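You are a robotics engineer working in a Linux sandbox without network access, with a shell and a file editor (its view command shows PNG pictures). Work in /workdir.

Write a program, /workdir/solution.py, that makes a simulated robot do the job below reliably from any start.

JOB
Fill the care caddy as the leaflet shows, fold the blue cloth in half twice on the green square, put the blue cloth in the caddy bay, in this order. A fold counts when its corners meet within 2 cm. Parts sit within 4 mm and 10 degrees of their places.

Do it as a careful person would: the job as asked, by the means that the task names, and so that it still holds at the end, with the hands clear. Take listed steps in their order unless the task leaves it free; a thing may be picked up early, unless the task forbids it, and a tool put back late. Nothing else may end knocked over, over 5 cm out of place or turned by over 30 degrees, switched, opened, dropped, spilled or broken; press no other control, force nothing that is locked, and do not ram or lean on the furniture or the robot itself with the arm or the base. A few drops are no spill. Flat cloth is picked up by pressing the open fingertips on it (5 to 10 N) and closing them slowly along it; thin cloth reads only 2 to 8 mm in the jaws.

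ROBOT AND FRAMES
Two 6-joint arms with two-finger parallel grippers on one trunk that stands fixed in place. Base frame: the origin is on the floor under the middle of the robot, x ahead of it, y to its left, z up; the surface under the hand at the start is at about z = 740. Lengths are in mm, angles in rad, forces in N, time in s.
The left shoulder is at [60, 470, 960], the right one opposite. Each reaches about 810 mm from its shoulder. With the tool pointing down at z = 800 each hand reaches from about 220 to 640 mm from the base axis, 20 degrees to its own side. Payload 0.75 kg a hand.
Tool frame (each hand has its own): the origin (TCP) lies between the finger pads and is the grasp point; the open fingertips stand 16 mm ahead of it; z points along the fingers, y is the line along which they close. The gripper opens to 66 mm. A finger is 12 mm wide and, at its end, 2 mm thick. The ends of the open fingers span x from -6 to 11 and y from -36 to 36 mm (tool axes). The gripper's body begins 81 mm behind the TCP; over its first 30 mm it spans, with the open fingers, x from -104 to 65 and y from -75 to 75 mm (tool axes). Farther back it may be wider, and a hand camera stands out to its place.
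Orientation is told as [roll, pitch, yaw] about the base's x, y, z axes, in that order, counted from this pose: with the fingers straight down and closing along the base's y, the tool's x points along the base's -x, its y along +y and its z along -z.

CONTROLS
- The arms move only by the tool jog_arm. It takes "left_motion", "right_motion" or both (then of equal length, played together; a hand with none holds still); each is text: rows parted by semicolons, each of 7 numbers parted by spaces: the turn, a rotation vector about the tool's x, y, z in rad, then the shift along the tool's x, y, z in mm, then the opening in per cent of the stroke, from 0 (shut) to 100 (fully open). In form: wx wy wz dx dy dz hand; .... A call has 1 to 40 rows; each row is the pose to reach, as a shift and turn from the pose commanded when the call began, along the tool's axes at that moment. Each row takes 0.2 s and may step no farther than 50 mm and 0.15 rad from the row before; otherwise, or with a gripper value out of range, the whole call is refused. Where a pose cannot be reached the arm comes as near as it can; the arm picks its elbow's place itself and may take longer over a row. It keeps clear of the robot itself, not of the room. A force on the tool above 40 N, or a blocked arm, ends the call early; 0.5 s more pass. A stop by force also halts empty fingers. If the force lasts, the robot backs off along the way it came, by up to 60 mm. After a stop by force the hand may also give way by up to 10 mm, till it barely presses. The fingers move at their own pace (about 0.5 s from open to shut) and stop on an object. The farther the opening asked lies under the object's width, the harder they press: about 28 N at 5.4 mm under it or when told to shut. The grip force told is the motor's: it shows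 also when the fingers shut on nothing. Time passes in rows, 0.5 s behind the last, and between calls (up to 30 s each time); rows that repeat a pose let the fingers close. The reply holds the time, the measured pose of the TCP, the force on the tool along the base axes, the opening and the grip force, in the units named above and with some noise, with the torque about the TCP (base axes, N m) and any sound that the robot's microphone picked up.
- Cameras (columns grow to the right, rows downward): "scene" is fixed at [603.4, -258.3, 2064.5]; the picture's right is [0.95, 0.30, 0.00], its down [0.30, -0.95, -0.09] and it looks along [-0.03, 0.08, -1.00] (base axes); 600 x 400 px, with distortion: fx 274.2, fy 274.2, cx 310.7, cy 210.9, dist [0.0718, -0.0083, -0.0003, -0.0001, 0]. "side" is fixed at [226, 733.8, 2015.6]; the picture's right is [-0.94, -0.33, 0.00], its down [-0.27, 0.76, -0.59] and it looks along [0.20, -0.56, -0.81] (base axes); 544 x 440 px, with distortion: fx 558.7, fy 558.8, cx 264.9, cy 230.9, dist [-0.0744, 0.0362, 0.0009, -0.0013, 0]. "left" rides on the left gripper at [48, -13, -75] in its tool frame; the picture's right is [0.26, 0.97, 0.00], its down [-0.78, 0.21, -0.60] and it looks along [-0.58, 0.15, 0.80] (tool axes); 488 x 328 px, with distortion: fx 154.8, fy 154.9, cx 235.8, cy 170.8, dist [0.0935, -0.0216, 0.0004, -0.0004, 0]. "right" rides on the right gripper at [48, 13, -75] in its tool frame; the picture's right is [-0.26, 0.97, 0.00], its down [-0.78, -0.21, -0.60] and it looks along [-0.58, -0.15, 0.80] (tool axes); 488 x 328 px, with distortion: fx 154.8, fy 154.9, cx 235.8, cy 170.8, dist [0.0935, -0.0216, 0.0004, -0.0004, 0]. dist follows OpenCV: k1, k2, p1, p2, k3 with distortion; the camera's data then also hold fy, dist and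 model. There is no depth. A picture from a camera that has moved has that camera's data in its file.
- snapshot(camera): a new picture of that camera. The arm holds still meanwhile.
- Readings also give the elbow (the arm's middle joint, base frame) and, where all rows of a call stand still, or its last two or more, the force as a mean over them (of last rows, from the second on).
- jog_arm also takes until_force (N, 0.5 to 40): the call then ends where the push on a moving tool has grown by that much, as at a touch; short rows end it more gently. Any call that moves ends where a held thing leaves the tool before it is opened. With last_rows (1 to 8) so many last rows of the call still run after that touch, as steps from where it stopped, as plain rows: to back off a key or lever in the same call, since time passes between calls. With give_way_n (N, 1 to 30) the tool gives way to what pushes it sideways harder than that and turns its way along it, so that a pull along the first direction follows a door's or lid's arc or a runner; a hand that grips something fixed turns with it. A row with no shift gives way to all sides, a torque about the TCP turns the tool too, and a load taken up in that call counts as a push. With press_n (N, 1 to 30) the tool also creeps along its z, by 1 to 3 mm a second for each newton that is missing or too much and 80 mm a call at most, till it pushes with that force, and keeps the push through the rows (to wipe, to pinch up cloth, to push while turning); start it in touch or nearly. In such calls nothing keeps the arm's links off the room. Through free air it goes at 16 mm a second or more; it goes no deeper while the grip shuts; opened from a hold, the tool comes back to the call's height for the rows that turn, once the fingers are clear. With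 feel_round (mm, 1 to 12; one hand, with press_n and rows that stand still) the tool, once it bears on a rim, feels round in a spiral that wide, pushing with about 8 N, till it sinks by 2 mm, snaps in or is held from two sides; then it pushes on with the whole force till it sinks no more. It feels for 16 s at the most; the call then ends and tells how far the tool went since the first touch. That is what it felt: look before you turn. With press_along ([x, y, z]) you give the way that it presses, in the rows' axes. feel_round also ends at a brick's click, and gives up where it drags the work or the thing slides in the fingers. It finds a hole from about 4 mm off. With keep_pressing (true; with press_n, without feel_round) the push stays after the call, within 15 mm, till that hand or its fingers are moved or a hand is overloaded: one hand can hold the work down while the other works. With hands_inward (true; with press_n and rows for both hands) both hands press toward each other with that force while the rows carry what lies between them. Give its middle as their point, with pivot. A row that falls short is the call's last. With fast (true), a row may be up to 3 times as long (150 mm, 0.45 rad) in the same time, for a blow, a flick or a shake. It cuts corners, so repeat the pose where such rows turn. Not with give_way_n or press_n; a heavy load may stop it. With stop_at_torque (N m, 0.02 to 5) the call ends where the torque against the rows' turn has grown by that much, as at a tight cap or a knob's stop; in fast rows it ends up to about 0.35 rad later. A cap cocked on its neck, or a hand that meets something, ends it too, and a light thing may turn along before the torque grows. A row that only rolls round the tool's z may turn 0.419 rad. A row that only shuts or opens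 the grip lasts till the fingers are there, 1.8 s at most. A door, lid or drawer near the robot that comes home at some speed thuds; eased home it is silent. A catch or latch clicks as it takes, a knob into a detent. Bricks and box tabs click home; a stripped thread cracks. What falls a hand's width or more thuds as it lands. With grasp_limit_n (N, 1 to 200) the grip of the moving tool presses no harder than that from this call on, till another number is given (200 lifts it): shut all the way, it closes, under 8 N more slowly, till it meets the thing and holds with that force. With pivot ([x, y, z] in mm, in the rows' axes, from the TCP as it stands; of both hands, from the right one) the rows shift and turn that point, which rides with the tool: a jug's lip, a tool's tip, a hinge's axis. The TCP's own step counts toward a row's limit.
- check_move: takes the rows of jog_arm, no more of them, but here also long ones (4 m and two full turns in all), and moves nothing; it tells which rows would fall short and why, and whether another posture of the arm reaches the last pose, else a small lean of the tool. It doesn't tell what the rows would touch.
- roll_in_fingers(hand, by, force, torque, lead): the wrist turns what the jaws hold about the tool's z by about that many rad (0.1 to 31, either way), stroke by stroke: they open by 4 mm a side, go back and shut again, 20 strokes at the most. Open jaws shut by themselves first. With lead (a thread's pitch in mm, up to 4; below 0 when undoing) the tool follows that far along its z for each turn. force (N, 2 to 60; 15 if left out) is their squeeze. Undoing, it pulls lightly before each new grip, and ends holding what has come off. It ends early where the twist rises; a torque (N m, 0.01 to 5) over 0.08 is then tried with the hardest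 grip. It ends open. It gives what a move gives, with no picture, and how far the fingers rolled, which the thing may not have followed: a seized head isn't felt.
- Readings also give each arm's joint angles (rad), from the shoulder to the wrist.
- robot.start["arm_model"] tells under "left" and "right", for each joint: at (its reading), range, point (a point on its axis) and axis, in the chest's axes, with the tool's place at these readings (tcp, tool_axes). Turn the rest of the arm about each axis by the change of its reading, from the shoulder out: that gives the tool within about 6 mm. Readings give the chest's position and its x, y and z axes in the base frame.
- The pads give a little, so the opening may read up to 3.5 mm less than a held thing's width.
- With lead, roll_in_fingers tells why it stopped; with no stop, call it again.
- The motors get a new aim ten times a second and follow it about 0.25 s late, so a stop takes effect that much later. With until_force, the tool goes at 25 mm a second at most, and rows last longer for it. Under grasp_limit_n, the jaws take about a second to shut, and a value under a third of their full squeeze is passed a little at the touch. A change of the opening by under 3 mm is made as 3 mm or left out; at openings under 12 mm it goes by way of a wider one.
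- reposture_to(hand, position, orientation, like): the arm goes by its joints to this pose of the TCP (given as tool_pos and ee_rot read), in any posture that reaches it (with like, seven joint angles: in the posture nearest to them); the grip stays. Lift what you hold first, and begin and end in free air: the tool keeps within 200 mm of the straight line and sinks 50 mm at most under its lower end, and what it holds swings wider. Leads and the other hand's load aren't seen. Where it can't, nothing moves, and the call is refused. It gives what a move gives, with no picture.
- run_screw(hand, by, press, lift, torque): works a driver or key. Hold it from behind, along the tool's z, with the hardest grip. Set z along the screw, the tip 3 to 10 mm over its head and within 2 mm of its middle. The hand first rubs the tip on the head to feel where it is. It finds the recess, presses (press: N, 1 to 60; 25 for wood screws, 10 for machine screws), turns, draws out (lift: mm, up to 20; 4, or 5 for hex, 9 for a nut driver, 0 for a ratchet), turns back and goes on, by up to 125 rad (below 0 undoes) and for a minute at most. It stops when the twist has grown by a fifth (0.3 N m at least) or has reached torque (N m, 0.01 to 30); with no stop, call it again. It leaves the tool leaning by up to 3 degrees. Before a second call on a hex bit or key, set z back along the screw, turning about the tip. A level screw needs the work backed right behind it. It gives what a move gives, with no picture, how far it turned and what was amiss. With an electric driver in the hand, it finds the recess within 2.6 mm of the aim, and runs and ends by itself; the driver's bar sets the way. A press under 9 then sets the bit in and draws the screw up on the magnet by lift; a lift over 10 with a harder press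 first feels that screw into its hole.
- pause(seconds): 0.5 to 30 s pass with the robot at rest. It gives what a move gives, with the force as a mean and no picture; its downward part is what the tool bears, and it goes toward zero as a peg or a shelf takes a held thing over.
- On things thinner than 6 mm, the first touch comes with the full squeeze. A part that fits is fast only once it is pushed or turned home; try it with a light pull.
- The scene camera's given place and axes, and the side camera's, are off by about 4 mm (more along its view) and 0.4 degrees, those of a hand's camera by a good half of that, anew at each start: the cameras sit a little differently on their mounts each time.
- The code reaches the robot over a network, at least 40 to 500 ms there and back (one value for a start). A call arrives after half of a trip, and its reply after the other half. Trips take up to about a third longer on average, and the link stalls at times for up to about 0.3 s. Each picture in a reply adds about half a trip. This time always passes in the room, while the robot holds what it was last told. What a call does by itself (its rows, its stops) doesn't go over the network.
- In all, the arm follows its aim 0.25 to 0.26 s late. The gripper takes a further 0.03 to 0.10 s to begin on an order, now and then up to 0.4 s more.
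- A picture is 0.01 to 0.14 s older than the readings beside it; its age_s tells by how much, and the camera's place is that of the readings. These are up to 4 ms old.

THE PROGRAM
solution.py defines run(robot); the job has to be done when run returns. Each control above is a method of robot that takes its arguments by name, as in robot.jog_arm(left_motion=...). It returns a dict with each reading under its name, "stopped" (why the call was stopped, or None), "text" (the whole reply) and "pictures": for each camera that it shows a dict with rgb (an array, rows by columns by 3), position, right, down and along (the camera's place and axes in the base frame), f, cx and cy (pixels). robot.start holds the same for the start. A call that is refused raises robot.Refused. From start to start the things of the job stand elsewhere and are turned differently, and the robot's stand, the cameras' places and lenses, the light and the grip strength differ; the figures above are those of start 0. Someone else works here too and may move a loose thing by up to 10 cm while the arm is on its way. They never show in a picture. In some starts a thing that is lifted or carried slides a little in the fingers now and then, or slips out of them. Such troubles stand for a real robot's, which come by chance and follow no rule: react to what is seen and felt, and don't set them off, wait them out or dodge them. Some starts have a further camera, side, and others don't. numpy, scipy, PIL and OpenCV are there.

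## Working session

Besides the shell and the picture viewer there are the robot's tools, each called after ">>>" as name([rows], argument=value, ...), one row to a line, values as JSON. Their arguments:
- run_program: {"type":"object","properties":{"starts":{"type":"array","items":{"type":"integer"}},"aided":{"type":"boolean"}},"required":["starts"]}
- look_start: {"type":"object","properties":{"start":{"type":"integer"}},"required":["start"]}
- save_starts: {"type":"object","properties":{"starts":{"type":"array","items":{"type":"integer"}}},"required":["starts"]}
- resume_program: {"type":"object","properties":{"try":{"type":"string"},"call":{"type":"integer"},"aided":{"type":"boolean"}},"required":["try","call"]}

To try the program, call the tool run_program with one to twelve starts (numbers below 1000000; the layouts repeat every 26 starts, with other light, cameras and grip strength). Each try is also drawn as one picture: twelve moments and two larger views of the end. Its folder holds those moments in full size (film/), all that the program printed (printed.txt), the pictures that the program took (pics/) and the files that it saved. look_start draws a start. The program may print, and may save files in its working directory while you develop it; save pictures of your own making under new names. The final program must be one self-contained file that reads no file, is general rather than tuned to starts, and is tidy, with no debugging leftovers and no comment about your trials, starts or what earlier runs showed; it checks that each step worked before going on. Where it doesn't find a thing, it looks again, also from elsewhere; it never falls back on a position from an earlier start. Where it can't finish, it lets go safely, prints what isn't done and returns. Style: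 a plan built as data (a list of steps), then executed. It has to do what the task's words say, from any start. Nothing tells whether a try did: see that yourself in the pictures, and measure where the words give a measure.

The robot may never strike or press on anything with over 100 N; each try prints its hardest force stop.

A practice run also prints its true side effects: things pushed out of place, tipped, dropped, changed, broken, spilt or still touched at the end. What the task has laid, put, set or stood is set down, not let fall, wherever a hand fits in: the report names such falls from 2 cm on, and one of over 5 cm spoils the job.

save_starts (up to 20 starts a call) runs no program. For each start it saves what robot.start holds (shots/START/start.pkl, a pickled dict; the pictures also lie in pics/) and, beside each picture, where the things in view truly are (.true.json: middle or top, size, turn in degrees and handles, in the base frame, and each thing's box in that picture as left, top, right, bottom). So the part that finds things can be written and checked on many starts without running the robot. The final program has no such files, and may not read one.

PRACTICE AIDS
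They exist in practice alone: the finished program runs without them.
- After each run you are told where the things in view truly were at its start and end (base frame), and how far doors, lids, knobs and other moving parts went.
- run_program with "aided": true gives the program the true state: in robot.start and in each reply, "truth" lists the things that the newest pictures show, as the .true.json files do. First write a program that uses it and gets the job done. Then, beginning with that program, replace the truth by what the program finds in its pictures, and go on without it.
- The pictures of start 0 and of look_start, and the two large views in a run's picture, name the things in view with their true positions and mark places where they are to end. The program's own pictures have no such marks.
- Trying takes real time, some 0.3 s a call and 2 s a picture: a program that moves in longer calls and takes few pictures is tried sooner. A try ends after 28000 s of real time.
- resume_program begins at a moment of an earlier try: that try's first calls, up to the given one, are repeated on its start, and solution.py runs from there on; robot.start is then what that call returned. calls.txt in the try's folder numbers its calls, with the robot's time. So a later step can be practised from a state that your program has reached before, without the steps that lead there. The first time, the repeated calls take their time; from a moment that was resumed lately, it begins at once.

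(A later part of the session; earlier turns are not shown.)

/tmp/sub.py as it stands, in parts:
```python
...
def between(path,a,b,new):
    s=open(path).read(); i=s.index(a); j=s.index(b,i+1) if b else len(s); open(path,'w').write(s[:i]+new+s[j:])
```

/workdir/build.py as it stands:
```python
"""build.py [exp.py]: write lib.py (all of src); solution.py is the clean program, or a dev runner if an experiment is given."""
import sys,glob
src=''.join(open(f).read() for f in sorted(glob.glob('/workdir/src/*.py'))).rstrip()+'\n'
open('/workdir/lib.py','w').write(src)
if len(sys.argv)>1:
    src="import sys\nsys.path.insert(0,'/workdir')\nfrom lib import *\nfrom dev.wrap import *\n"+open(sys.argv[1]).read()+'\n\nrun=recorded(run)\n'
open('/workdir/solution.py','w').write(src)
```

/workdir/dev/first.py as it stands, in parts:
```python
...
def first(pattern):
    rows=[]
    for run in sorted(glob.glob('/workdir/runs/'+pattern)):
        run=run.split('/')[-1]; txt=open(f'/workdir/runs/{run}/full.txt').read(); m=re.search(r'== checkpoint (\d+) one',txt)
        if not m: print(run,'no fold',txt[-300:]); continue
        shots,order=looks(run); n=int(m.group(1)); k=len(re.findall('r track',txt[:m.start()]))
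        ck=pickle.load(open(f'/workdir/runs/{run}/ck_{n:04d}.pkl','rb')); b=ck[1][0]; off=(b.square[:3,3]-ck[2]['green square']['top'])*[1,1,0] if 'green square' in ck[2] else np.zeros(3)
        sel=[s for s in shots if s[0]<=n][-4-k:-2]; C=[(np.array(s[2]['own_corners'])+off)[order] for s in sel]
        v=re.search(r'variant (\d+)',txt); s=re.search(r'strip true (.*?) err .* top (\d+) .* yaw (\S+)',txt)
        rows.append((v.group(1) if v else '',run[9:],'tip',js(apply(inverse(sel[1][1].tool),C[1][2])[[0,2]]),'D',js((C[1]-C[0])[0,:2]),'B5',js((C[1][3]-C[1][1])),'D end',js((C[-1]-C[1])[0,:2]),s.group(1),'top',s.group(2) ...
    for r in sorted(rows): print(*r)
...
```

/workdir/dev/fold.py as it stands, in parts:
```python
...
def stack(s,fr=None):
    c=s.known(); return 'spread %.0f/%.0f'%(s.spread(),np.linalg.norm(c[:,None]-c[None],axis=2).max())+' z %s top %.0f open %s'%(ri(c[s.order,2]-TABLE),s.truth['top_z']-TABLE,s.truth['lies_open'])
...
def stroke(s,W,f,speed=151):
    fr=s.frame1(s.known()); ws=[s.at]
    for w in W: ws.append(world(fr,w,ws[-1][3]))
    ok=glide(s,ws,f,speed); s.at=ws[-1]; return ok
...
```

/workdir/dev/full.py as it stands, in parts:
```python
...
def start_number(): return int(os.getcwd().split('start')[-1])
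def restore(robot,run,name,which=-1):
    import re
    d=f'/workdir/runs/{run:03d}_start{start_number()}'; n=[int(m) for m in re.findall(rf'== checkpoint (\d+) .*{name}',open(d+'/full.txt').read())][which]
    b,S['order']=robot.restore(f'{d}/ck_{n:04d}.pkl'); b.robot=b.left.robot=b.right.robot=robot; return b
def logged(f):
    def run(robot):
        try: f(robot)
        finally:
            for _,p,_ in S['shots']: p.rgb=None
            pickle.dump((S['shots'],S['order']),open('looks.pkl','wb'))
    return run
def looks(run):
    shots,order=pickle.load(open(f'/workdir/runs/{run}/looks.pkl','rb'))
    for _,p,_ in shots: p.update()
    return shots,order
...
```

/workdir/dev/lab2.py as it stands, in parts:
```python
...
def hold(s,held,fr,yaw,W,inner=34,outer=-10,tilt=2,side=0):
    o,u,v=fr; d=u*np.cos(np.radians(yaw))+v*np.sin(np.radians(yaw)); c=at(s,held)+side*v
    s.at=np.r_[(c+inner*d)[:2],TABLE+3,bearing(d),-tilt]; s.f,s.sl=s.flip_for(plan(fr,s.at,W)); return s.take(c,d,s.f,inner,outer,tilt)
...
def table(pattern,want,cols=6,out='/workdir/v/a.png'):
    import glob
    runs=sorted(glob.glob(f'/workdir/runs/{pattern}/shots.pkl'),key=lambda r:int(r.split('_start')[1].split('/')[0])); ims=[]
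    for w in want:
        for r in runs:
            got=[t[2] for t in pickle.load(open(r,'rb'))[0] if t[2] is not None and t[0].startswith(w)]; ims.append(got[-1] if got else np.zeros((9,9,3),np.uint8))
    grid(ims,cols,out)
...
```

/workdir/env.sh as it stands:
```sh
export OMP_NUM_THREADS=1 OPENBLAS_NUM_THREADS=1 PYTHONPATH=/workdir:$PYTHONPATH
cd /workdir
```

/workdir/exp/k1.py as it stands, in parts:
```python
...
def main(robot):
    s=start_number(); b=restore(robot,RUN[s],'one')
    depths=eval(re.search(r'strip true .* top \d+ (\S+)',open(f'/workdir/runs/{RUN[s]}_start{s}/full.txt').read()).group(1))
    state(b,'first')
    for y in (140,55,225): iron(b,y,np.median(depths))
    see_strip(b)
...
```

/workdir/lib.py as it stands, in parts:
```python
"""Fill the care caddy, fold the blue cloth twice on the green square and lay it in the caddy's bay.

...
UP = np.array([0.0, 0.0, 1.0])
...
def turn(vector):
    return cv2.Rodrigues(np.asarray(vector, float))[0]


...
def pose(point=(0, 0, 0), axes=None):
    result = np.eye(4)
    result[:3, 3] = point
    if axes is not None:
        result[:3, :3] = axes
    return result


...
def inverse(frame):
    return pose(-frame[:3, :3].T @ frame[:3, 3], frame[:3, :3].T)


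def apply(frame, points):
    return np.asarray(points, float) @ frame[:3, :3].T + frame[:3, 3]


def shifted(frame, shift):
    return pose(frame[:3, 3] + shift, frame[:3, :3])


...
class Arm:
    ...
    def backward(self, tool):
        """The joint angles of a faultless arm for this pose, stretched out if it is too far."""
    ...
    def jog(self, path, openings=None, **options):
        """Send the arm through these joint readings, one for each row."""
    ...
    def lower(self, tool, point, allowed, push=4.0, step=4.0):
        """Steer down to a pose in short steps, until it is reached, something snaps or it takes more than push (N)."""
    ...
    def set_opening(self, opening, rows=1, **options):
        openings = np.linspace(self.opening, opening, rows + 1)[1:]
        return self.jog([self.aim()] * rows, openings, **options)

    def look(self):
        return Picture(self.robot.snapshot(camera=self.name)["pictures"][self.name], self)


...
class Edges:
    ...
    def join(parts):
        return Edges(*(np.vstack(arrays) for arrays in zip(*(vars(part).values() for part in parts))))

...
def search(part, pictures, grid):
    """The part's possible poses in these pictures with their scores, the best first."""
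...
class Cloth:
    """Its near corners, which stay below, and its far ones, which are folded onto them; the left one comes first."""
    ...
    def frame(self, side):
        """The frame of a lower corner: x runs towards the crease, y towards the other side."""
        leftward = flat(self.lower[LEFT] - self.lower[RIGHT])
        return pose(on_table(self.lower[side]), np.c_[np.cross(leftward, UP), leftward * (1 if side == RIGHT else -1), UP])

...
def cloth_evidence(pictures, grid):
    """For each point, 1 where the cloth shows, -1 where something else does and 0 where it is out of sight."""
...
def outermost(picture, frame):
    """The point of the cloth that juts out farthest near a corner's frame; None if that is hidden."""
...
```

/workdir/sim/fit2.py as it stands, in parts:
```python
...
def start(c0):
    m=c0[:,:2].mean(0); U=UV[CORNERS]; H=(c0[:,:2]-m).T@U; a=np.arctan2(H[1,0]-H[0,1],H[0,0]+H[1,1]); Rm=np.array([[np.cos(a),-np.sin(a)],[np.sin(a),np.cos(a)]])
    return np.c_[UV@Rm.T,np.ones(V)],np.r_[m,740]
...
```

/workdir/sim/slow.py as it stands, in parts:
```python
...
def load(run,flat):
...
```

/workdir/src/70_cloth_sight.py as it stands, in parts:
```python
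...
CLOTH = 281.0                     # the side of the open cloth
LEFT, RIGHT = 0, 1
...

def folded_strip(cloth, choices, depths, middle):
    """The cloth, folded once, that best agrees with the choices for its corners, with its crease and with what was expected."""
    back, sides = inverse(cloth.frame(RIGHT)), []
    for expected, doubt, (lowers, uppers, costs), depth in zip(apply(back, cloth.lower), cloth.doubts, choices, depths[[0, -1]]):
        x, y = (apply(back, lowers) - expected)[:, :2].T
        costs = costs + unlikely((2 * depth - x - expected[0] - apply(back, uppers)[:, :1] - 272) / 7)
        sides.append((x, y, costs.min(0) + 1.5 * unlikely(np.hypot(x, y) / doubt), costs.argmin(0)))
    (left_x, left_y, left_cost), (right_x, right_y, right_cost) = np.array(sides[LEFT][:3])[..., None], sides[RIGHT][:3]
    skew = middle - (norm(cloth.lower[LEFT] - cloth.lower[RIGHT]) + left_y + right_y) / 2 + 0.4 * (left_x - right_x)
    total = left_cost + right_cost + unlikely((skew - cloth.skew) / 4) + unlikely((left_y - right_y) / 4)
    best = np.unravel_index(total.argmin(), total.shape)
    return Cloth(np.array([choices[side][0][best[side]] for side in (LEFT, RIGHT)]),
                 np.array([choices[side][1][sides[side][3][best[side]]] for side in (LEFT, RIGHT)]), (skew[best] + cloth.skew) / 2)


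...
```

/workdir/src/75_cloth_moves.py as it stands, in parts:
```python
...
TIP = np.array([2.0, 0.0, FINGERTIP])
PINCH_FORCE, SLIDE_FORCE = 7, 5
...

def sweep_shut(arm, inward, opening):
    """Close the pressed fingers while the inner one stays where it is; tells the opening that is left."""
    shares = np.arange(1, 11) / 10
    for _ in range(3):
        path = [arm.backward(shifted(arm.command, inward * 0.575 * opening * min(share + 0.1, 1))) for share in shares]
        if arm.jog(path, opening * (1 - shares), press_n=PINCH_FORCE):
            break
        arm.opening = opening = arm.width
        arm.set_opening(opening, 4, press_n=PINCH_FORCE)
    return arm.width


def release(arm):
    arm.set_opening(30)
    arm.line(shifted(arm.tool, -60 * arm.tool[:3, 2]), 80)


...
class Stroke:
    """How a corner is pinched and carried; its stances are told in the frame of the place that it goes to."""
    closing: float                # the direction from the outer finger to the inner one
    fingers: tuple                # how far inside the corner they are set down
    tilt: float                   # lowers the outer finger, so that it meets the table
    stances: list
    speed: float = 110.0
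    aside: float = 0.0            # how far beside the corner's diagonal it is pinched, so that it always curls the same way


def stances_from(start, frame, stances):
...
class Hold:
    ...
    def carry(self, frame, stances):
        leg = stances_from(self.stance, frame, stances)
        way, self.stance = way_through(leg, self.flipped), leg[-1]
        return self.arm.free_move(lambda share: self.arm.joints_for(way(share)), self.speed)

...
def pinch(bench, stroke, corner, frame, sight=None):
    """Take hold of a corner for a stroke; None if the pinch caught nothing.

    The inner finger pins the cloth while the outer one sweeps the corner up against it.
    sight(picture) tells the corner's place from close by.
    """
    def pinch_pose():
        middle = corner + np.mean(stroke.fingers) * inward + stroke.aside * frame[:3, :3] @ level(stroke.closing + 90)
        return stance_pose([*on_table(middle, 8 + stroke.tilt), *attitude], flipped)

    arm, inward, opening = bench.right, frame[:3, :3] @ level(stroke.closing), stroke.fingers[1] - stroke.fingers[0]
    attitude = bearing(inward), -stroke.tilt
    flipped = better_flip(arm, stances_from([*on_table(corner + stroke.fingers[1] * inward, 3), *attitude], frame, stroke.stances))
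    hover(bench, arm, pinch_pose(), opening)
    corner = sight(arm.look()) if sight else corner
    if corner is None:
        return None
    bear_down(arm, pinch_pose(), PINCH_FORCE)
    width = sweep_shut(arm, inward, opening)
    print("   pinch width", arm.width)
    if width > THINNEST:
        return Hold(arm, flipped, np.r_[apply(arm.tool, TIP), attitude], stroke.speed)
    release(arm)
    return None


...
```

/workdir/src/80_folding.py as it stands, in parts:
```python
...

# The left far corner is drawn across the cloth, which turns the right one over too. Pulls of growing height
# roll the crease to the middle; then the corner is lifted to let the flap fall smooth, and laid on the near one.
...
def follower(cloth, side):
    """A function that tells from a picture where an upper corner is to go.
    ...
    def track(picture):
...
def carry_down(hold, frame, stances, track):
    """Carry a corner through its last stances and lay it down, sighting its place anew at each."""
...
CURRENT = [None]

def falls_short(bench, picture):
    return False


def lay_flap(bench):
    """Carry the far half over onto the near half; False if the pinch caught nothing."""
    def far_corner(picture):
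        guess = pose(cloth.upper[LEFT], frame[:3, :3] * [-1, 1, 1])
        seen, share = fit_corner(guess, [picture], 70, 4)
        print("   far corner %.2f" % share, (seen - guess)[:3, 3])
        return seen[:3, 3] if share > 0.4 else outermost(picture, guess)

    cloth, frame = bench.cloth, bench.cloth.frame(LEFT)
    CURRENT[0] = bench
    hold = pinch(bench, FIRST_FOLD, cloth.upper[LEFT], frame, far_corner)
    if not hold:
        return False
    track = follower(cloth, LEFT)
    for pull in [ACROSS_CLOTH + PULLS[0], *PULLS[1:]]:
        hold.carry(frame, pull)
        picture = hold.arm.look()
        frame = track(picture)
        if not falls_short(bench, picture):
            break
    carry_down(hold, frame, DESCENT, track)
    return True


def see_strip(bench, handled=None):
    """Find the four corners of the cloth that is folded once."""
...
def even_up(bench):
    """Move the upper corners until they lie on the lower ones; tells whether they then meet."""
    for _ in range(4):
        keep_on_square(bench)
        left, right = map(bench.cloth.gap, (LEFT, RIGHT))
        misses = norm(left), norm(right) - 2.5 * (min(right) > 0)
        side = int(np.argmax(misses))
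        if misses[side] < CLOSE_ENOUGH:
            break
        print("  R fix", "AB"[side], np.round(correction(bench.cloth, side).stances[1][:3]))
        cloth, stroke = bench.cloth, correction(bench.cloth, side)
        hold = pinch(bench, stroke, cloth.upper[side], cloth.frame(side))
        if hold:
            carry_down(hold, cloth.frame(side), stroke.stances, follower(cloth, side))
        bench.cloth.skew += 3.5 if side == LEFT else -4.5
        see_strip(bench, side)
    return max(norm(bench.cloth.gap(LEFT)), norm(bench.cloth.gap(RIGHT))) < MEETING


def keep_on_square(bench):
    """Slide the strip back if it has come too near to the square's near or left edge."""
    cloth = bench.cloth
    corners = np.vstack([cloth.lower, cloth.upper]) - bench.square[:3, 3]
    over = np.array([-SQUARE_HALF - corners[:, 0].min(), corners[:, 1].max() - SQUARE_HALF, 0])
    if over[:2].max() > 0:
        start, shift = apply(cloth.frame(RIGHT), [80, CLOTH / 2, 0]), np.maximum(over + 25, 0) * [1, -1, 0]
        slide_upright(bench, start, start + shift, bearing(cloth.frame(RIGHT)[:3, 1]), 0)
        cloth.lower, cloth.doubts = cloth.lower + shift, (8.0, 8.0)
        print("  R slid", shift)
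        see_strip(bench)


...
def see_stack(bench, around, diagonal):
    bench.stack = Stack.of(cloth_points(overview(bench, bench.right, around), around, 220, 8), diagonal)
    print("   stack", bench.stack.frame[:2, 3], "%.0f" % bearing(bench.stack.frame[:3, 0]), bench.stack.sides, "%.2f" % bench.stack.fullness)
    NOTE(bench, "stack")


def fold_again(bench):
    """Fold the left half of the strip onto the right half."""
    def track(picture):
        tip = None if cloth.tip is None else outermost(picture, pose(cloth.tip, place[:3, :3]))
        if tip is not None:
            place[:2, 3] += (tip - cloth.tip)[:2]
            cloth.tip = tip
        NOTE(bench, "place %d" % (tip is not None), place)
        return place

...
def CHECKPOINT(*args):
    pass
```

```bash
cd /workdir; . ./env.sh; cat > /tmp/d8.py <<'E'
from dev.full import *
import sys,re
rows=[]
for run in sorted(sum([glob.glob('/workdir/runs/'+p) for p in sys.argv[1:]],[])):
    run=run.split('/')[-1]
    txt=open(f'/workdir/runs/{run}/full.txt').read(); m=re.search(r'== checkpoint (\d+) one',txt)
    if not m or run[:3]=='117' and 'variant 1' in txt: continue
    shots,order=looks(run); n=int(m.group(1)); tr=re.findall(r'r track \d prior \S+ err (\S+)',txt[:m.start()]); k=len(tr)
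    ck=pickle.load(open(f'/workdir/runs/{run}/ck_{n:04d}.pkl','rb')); b=ck[1][0]; off=(b.square[:3,3]-ck[2]['green square']['top'])*[1,1,0]
    sel=[s for s in shots if s[0]<=n][-3-k:-3]
    for j in range(k-3):
        _,p,t=sel[j]; C=(np.array(t['own_corners'])+off)[order]; T=Cloth(C[:2].copy(),C[2:].copy())
        E=Cloth(C[:2]+np.c_[eval(tr[j]),[0,0]],C[2:].copy()); out=[]
        for F in (E.frame(LEFT),):
            ys=np.arange(140,241,20); xs=np.arange(110,180,1.0)
            for y in ys:
                e=cloth_evidence([p],apply(F,np.c_[xs,0*xs+y,0*xs+8])); i=np.flatnonzero(e>0)
                out.append('%3d'%xs[i[-1]] if len(i) and i[-1]+2<len(xs) and e[i[-1]+2]<0 else '   ')
        s=re.search(r'strip true (.*?) seen .* top (\d+) (\S+) yaw (\S+)',txt)
        rows.append((T.gap(1)@[1,0.6],'%s %s | ex %2d B5 %s | %s'%(run.replace('start',''),' '.join(out),np.array(eval(tr[j]))[:,0]@[.3,.7],js(T.gap(1)),s.group(1)+' top '+s.group(2) if j==k-4 else '')))
for _,r in sorted(rows): print(r)
E
python /tmp/d8.py '117_*' '118_*' '119_*' '122_*'
```

```text
118_1097 125 128 131 131 129     | ex -2 B5 [-10,-15] | A [3,8] B [-18,-4] top 37
118_1099 142 130 131 130 127     | ex  0 B5 [-10,-12] | A [-18,13] B [-16,-7] top 21
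117_1022 130 131 132 130 128     | ex  0 B5 [-7,-16] | A [-12,6] B [-16,-5] top 21
117_1021 130 131 131 130 129     | ex  0 B5 [-4,-16] | A [-8,8] B [-12,-6] top 20
117_1073 131 132 133 132 131     | ex -2 B5 [-1,-20] | A [-12,7] B [-15,-5] top 21
117_1071 131 132 133 132 132 135 | ex -2 B5 [-1,-20] | A [-11,10] B [-11,-8] top 19
119_1193 129 130 130 130 131 134 | ex  0 B5 [4,-25] | A [-17,10] B [-4,-13] top 18
118_1116 133 133 133 132 132     | ex -2 B5 [-9,-1] | A [-8,9] B [-9,-3] top 20
119_1192 131 132 132 132 135 139 | ex -1 B5 [2,-16] | A [-8,9] B [-1,-12] top 19
119_1185 131 132 133 133 134 138 | ex -1 B5 [4,-19] | A [-10,13] B [-5,-6] top 18
117_1074 129 129 129 127 126     | ex  4 B5 [-10,7] | A [3,9] B [-12,4] top 26
119_1172 140 137 138 140 142 142 | ex -1 B5 [3,-10] | A [18,12] B [2,-8] top 41
119_1171 130 132 133 134 137 139 | ex -1 B5 [0,-4] | A [6,6] B [-1,-3] top 39
117_1090 140 137 136 137 139 139 | ex  0 B5 [-1,2] | A [-1,6] B [-3,-2] top 19
122_1308 138 137 137 138 140 140 | ex  0 B5 [0,1] | A [1,8] B [-2,-1] top 20
122_1307 140 139 139 140 144 143 | ex -2 B5 [5,-6] | A [7,9] B [2,-3] top 30
119_1184 142 141 141 142 145 143 | ex -2 B5 [5,-4] | A [3,8] B [5,-4] top 18
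118_1126 143 141 140 140 142 141 | ex -1 B5 [2,1] | A [0,10] B [1,-4] top 19
118_1151 143 140 140 141 143 143 | ex -1 B5 [3,0] | A [1,11] B [3,-2] top 19
122_1324 146 144 142 142 144 141 | ex -2 B5 [1,4] | A [-13,28] B [-1,1] top 23
119_1188 143 141 140 140 142 141 | ex  0 B5 [3,1] | A [9,4] B [2,-1] top 19
118_1149 146 143 142 143 145 144 | ex -1 B5 [3,1] | A [16,0] B [3,3] top 17
122_1279 140 138 139 140 143 140 | ex  0 B5 [10,-8] | A [6,15] B [10,-8] top 24
117_1038 148 147 145 145 145 142 | ex -1 B5 [1,9] | A [22,0] B [2,8] top 18
117_1019 148 146 145 145 145 143 | ex -1 B5 [5,3] | A [6,7] B [5,2] top 18
118_1168 147 147 146 145 144 140 | ex  0 B5 [2,9] | A [19,1] B [2,6] top 17
119_1176 148 148 147 146 145 141 | ex  0 B5 [4,6] | A [11,1] B [2,2] top 18
118_1152 146 146 145 147 145 143 | ex -1 B5 [12,-7] | A [5,12] B [13,-7] top 17
118_1123 148 148 147 147 146 143 | ex  0 B5 [10,-1] | A [16,4] B [10,0] top 16
122_1281 148 147 146 147 146 144 | ex -1 B5 [13,-5] | A [13,6] B [11,-3] top 17
122_1298 147 147 146 147 145 142 | ex -1 B5 [13,-4] | A [14,3] B [9,-2] top 16
119_1180 149 150 150 149 146 144 | ex -1 B5 [12,-1] | A [18,4] B [11,-1] top 17
122_1253 149 150 150 149 147 146 | ex -1 B5 [15,-5] | A [15,7] B [14,-4] top 18
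119_1170 144 146 145 145 142 139 | ex  1 B5 [7,10] | A [19,9] B [7,10] top 21
122_1272 147 148 148 147 144 141 | ex  0 B5 [9,6] | A [22,1] B [9,5] top 17
122_1282 147 148 149 147 144 144 | ex  0 B5 [21,-8] | 
122_1282 138 148 148 146 144 143 | ex -1 B5 [13,9] | A [21,4] B [12,3] top 18
122_1256 148 150 149 148 147 147 | ex -1 B5 [26,-10] | 
118_1142 150 151 152 150 150 152 | ex -3 B5 [30,-17] | A [6,13] B [23,-10] top 21
122_1255 146 147 147 145 144     | ex  1 B5 [26,-10] | 
122_1305 147 148 149 147 146 147 | ex  1 B5 [28,-13] | 
122_1305 145 146 146 145 143 143 | ex  3 B5 [23,-4] | 
122_1255 149 148 147 146 143     | ex  1 B5 [13,13] | A [13,16] B [13,12] top 30
122_1255 147 148 148 146 145 146 | ex  0 B5 [29,-14] | 
122_1256 149 151 151 150 150 153 | ex -3 B5 [31,-17] | 
122_1256 153 150 149 148 146     | ex  0 B5 [12,15] | A [17,19] B [13,15] top 31
119_1189 147 149 149 147 147 150 | ex  0 B5 [34,-20] | A [8,13] B [22,-9] top 21
122_1255 147 149 148 147 147 152 | ex -1 B5 [35,-21] | 
119_1191 149 151 150 150 151 155 | ex -1 B5 [36,-21] | A [8,13] B [24,-12] top 20
122_1305 160 158 151 148 147     | ex  2 B5 [16,26] | A [35,12] B [15,26] top 42
118_1100 141 132 132 130 128     | ex  0 B5 [52,-5] | A [-8,12] B [42,0] top 22
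118_1125 153 140 138 140 144 142 | ex -2 B5 [78,-3] | A [-4,16] B [72,2] top 28
```

```bash
cd /workdir; . ./env.sh; cat > /tmp/d9.py <<'E'
from dev.full import *
import sys,re
for run in sorted(glob.glob('/workdir/runs/'+sys.argv[1])):
    run=run.split('/')[-1]
    txt=open(f'/workdir/runs/{run}/full.txt').read(); m=re.search(r'== checkpoint (\d+) tidy',txt)
    shots,order=looks(run); n=int(m.group(1))
    ck=pickle.load(open(f'/workdir/runs/{run}/ck_{n:04d}.pkl','rb')); b=ck[1][0]
    k,p,t=[s for s in shots if s[0]>n][0]; F=b.cloth.frame(LEFT)
    a=np.arange(0,70,5.0); e=cloth_evidence([p],apply(F,np.c_[a,a,0*a+1]))
    print(run,''.join('-?#'[int(i)+1] for i in e),outermost(p,F@pose([10,10,0])) is not None)
E
python /tmp/d9.py '122_*'
cat > /tmp/f7.py <<'E'
import glob,re,sys,numpy as np
R=[]
for d in sorted(glob.glob('/workdir/runs/11[6-9]_*')+glob.glob('/workdir/runs/1[2-9][0-9]_*')):
    t=open(d+'/full.txt').read(); m=re.search(r'R stack spread (\d+)/(\d+) DCAB (\S+) top (\d+)',t)
    if not m or 'R fix' in t: continue
    s=re.findall(r'R strip true A (\S+) B (\S+) seen .* DC (\d+) top (\d+) \S+ yaw (\S+)',t[:m.start()]); p=re.findall(r'r place (\d) err (\S+) in hand AD (\S+)',t[:m.start()])
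    if not s or len(p)<2: continue
    A,B=np.array(eval(s[-1][0])),np.array(eval(s[-1][1])); D,C,A2,B2=np.array(eval(m.group(3))); yaw=np.radians(float(s[-1][4])); Rz=np.array([[np.cos(yaw),np.sin(yaw)],[-np.sin(yaw),np.cos(yaw)]])
    mid=Rz@((A2+D)/2)[:2]; e=np.array(eval(p[-1][1])); h=np.array(eval(p[-1][2])).mean(0)
    if np.hypot(*mid)>30: continue
    R.append([*mid,*A,*B,e[1],e[0],h[1],h[0],h[2],float(s[-1][3])>28])
    if len(sys.argv)>1: print(d[-13:],'A',A,'B',B,'mid',mid.round(),'seen',p[0][0],p[-1][0],'err',e[::-1],'hand',h[[1,0,2]],m.group(1))
R=np.array(R); print(len(R),'mean',R.mean(0).round(1),'\nstd',R.std(0).round(1))
for k in (0,1):
    print('xy'[k],'corr',[round(np.corrcoef(R[:,k],R[:,j])[0,1],2) for j in range(2,R.shape[1])],'(Ax Ay Bx By ex ey hx hy hz hump)')
    for cols in ([6+k],[6+k,8+k],[2,3],[2,3,4,5,11],[6+k,2,3,4,5,11]):
        X=np.c_[R[:,cols],np.ones(len(R))]; w=np.linalg.lstsq(X,R[:,k],rcond=None)[0]; print('  ',cols,w.round(2),(X@w-R[:,k]).std().round(1))
E
python /tmp/f7.py
```

```text
122_start1253 -------------# False
122_start1255 -------------# False
122_start1256 ----########## True
122_start1272 --############ True
122_start1279 -------------- False
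122_start1281 -------------- False
122_start1282 ---########### True
122_start1298 -------------- False
122_start1305 -------------- False
122_start1307 -------------# False
122_start1308 -------------# False
122_start1324 -------------- False
37 mean [ 1.5  0.8  5.3  9.4  7.6 -2.6 -1.2 -1.6 -1.3 -1.3  6.1  0.2] 
std [ 6.7  4.6 10.7  5.6 15.2  6.8  2.9  4.   2.7  3.   3.6  0.4]
x corr [np.float64(-0.22), np.float64(0.28), np.float64(0.03), np.float64(0.36), np.float64(0.14), np.float64(-0.12), np.float64(0.22), np.float64(-0.01), np.float64(-0.16), np.float64(0.25)] (Ax Ay Bx By ex ey hx hy hz hump)
   [6] [0.32 1.87] 6.7
   [6, 8] [0.34 0.55 2.58] 6.5
   [2, 3] [-0.07  0.27 -0.77] 6.5
   [2, 3, 4, 5, 11] [-0.41 -0.02  0.03  0.6   4.66  4.42] 5.1
   [6, 2, 3, 4, 5, 11] [ 0.79 -0.37  0.04  0.03  0.67  5.87  4.6 ] 4.7
y corr [np.float64(-0.13), np.float64(-0.31), np.float64(0.02), np.float64(-0.17), np.float64(0.17), np.float64(0.2), np.float64(-0.2), np.float64(0.36), np.float64(-0.13), np.float64(-0.14)] (Ax Ay Bx By ex ey hx hy hz hump)
   [7] [0.22 1.17] 4.5
   [7, 9] [0.34 0.65 2.21] 4.1
   [2, 3] [-0.17 -0.42  5.62] 4.1
   [2, 3, 4, 5, 11] [-0.21 -0.51  0.07 -0.04  1.7   5.76] 4.0
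   [7, 2, 3, 4, 5, 11] [ 0.04 -0.2  -0.5   0.07 -0.04  1.83  5.7 ] 4.0
```

```bash
cd /workdir; . ./env.sh; python - <<'E'
from dev.sub import *
p='src/75_cloth_moves.py'
between(p,'def sweep_shut','def release','''def sweep_shut(arm, inward, opening, tipping):
    """Close the pressed fingers while the inner one stays where it is; tells the opening that is left.

    Meanwhile the tool tips outward by so many degrees, which keeps the outer finger down on the table.
    """
    def swept(share):
        tip = pose(apply(arm.command, TIP))
        tipped = tip @ pose((0, 0, 0), turn(np.cross(inward, UP) * np.radians(tipping) * share ** 2)) @ inverse(tip) @ arm.command
        return arm.backward(shifted(tipped, inward * 0.575 * opening * min(share + 0.1, 1)))

    shares = np.arange(1, 11) / 10
    for _ in range(3):
        if arm.jog(list(map(swept, shares)), opening * (1 - shares), press_n=PINCH_FORCE):
            break
        arm.opening = opening = arm.width
        arm.set_opening(opening, 4, press_n=PINCH_FORCE)
    return arm.width


''')
sub(p,"so that it always curls the same way\n","so that it always curls the same way\n    tipping: float = 0.0          # by how much the tilt grows while the fingers close\n")
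sub(p,"width = sweep_shut(arm, inward, opening)","width = sweep_shut(arm, inward, opening, stroke.tipping)")
sub(p,"np.r_[apply(arm.tool, TIP), attitude], stroke.speed)","np.r_[apply(arm.tool, TIP), attitude] - [0, 0, 0, 0, stroke.tipping], stroke.speed)")
p='src/80_folding.py'
between(p,'# The left far corner is drawn','AIMS =','''# The left far corner is drawn across the cloth, which turns the right one over too; then it is lifted
# again to let the flap fall smooth, and laid on the left near corner.
ACROSS_CLOTH = [(137, 145, 50, 155, 0), (-10, 132, 58, 165, 0), (-4, 80, 113, 190, 0), (2, 20, 24, 220, 0), (112, 88, 152, 210, 0)]
DESCENT = [(30, 50, 100, 217, 0), (12, 30, 45, 222, 8), (14, 20, 14, 225, 25)]
FIRST_FOLD = Stroke(135, (-10, 34), 2, ACROSS_CLOTH + DESCENT, 151, aside=7)
SECOND_FOLD = Stroke(135, (-16, 44), 4, [(210, 60, 90, 145, 0), (130, 110, 100, 165, 0), (50, 100, 80, 195, 0),
                                         (35, 50, 60, 215, 0), (22, 22, 22, 225, 15)], tipping=6)
LAYING_BACK = [(36, 38, 55, 45, 0), (22, 23, 25, 45, -12), (23, 22, 14, 45, -25)]
GIVE = [1.0]
''')
between(p,'def falls_short','def lay_flap','')
between(p,'''    for pull in [ACROSS_CLOTH''','''    return True


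def see_strip''','''    hold.carry(frame, ACROSS_CLOTH)
    picture = hold.arm.look()
    frame = track(picture)
    surplus = GIVE[0] * np.clip(CLOTH / 2 - crease_depth(picture, cloth.frame(LEFT)), 0, 10)
    print("  R depth %.0f" % crease_depth(picture, cloth.frame(LEFT)))
    carry_down(hold, frame, np.array(DESCENT) + [surplus, 0, 0, 0, 0], track)
''')
between(p,'''        if hold:
            hold.carry(place, SECOND_FOLD.stances[:1])''','''        see_strip(bench)
    see_stack(bench, apply(place''','''        if hold:
            hold.carry(place, SECOND_FOLD.stances[:1])
            left_behind = outermost(hold.arm.look(), cloth.frame(LEFT) @ pose([10, 10, 0]))
            if left_behind is None:
                hold.carry(place, SECOND_FOLD.stances[1:-1])
                carry_down(hold, track(hold.arm.look()), SECOND_FOLD.stances[-1:], track)
                break
            print("  R lost")
            cloth.lower[LEFT] = left_behind
            carry_down(hold, cloth.frame(LEFT), LAYING_BACK, follower(cloth, LEFT))
''')
sub(p,"""        cloth = bench.cloth
        ends =""","""        cloth = bench.cloth
        CURRENT[0] = bench
        ends =""")
p='src/70_cloth_sight.py'
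sub(p,'def folded_strip(','''def crease_depth(picture, frame):
    """How far from the near edge the middle of the crease lies, seen past the lifted flap; frame is the left near corner's."""
    depths, places = np.meshgrid(np.arange(110.0, 175), (160, 180, 200))
    seen = cloth_evidence([picture], apply(frame, np.stack([depths, places, np.full(depths.shape, 8)], -1)))
    edges = depths[:, :-1][(seen[:, :-1] > 0) & (seen[:, 1:] < 0)]
    return np.median(edges) if len(edges) else CLOTH / 2


def folded_strip(''')
E
cat > exp/k2.py <<'E'
from dev.full import *
def main(robot):
    b=restore(robot,122,'tidy')
    if start_number()==1282: SECOND_FOLD.tipping=0
    fold_again(b); lib.CHECKPOINT(b,'two')
run=logged(main)
E
python build.py exp/k2.py; grep -H "checkpoint.*tidy" runs/122_start{1272,1282,1256}/full.txt
```

```text
runs/122_start1272/full.txt:== checkpoint 82 tidy
runs/122_start1282/full.txt:== checkpoint 103 tidy
runs/122_start1256/full.txt:== checkpoint 90 tidy
```

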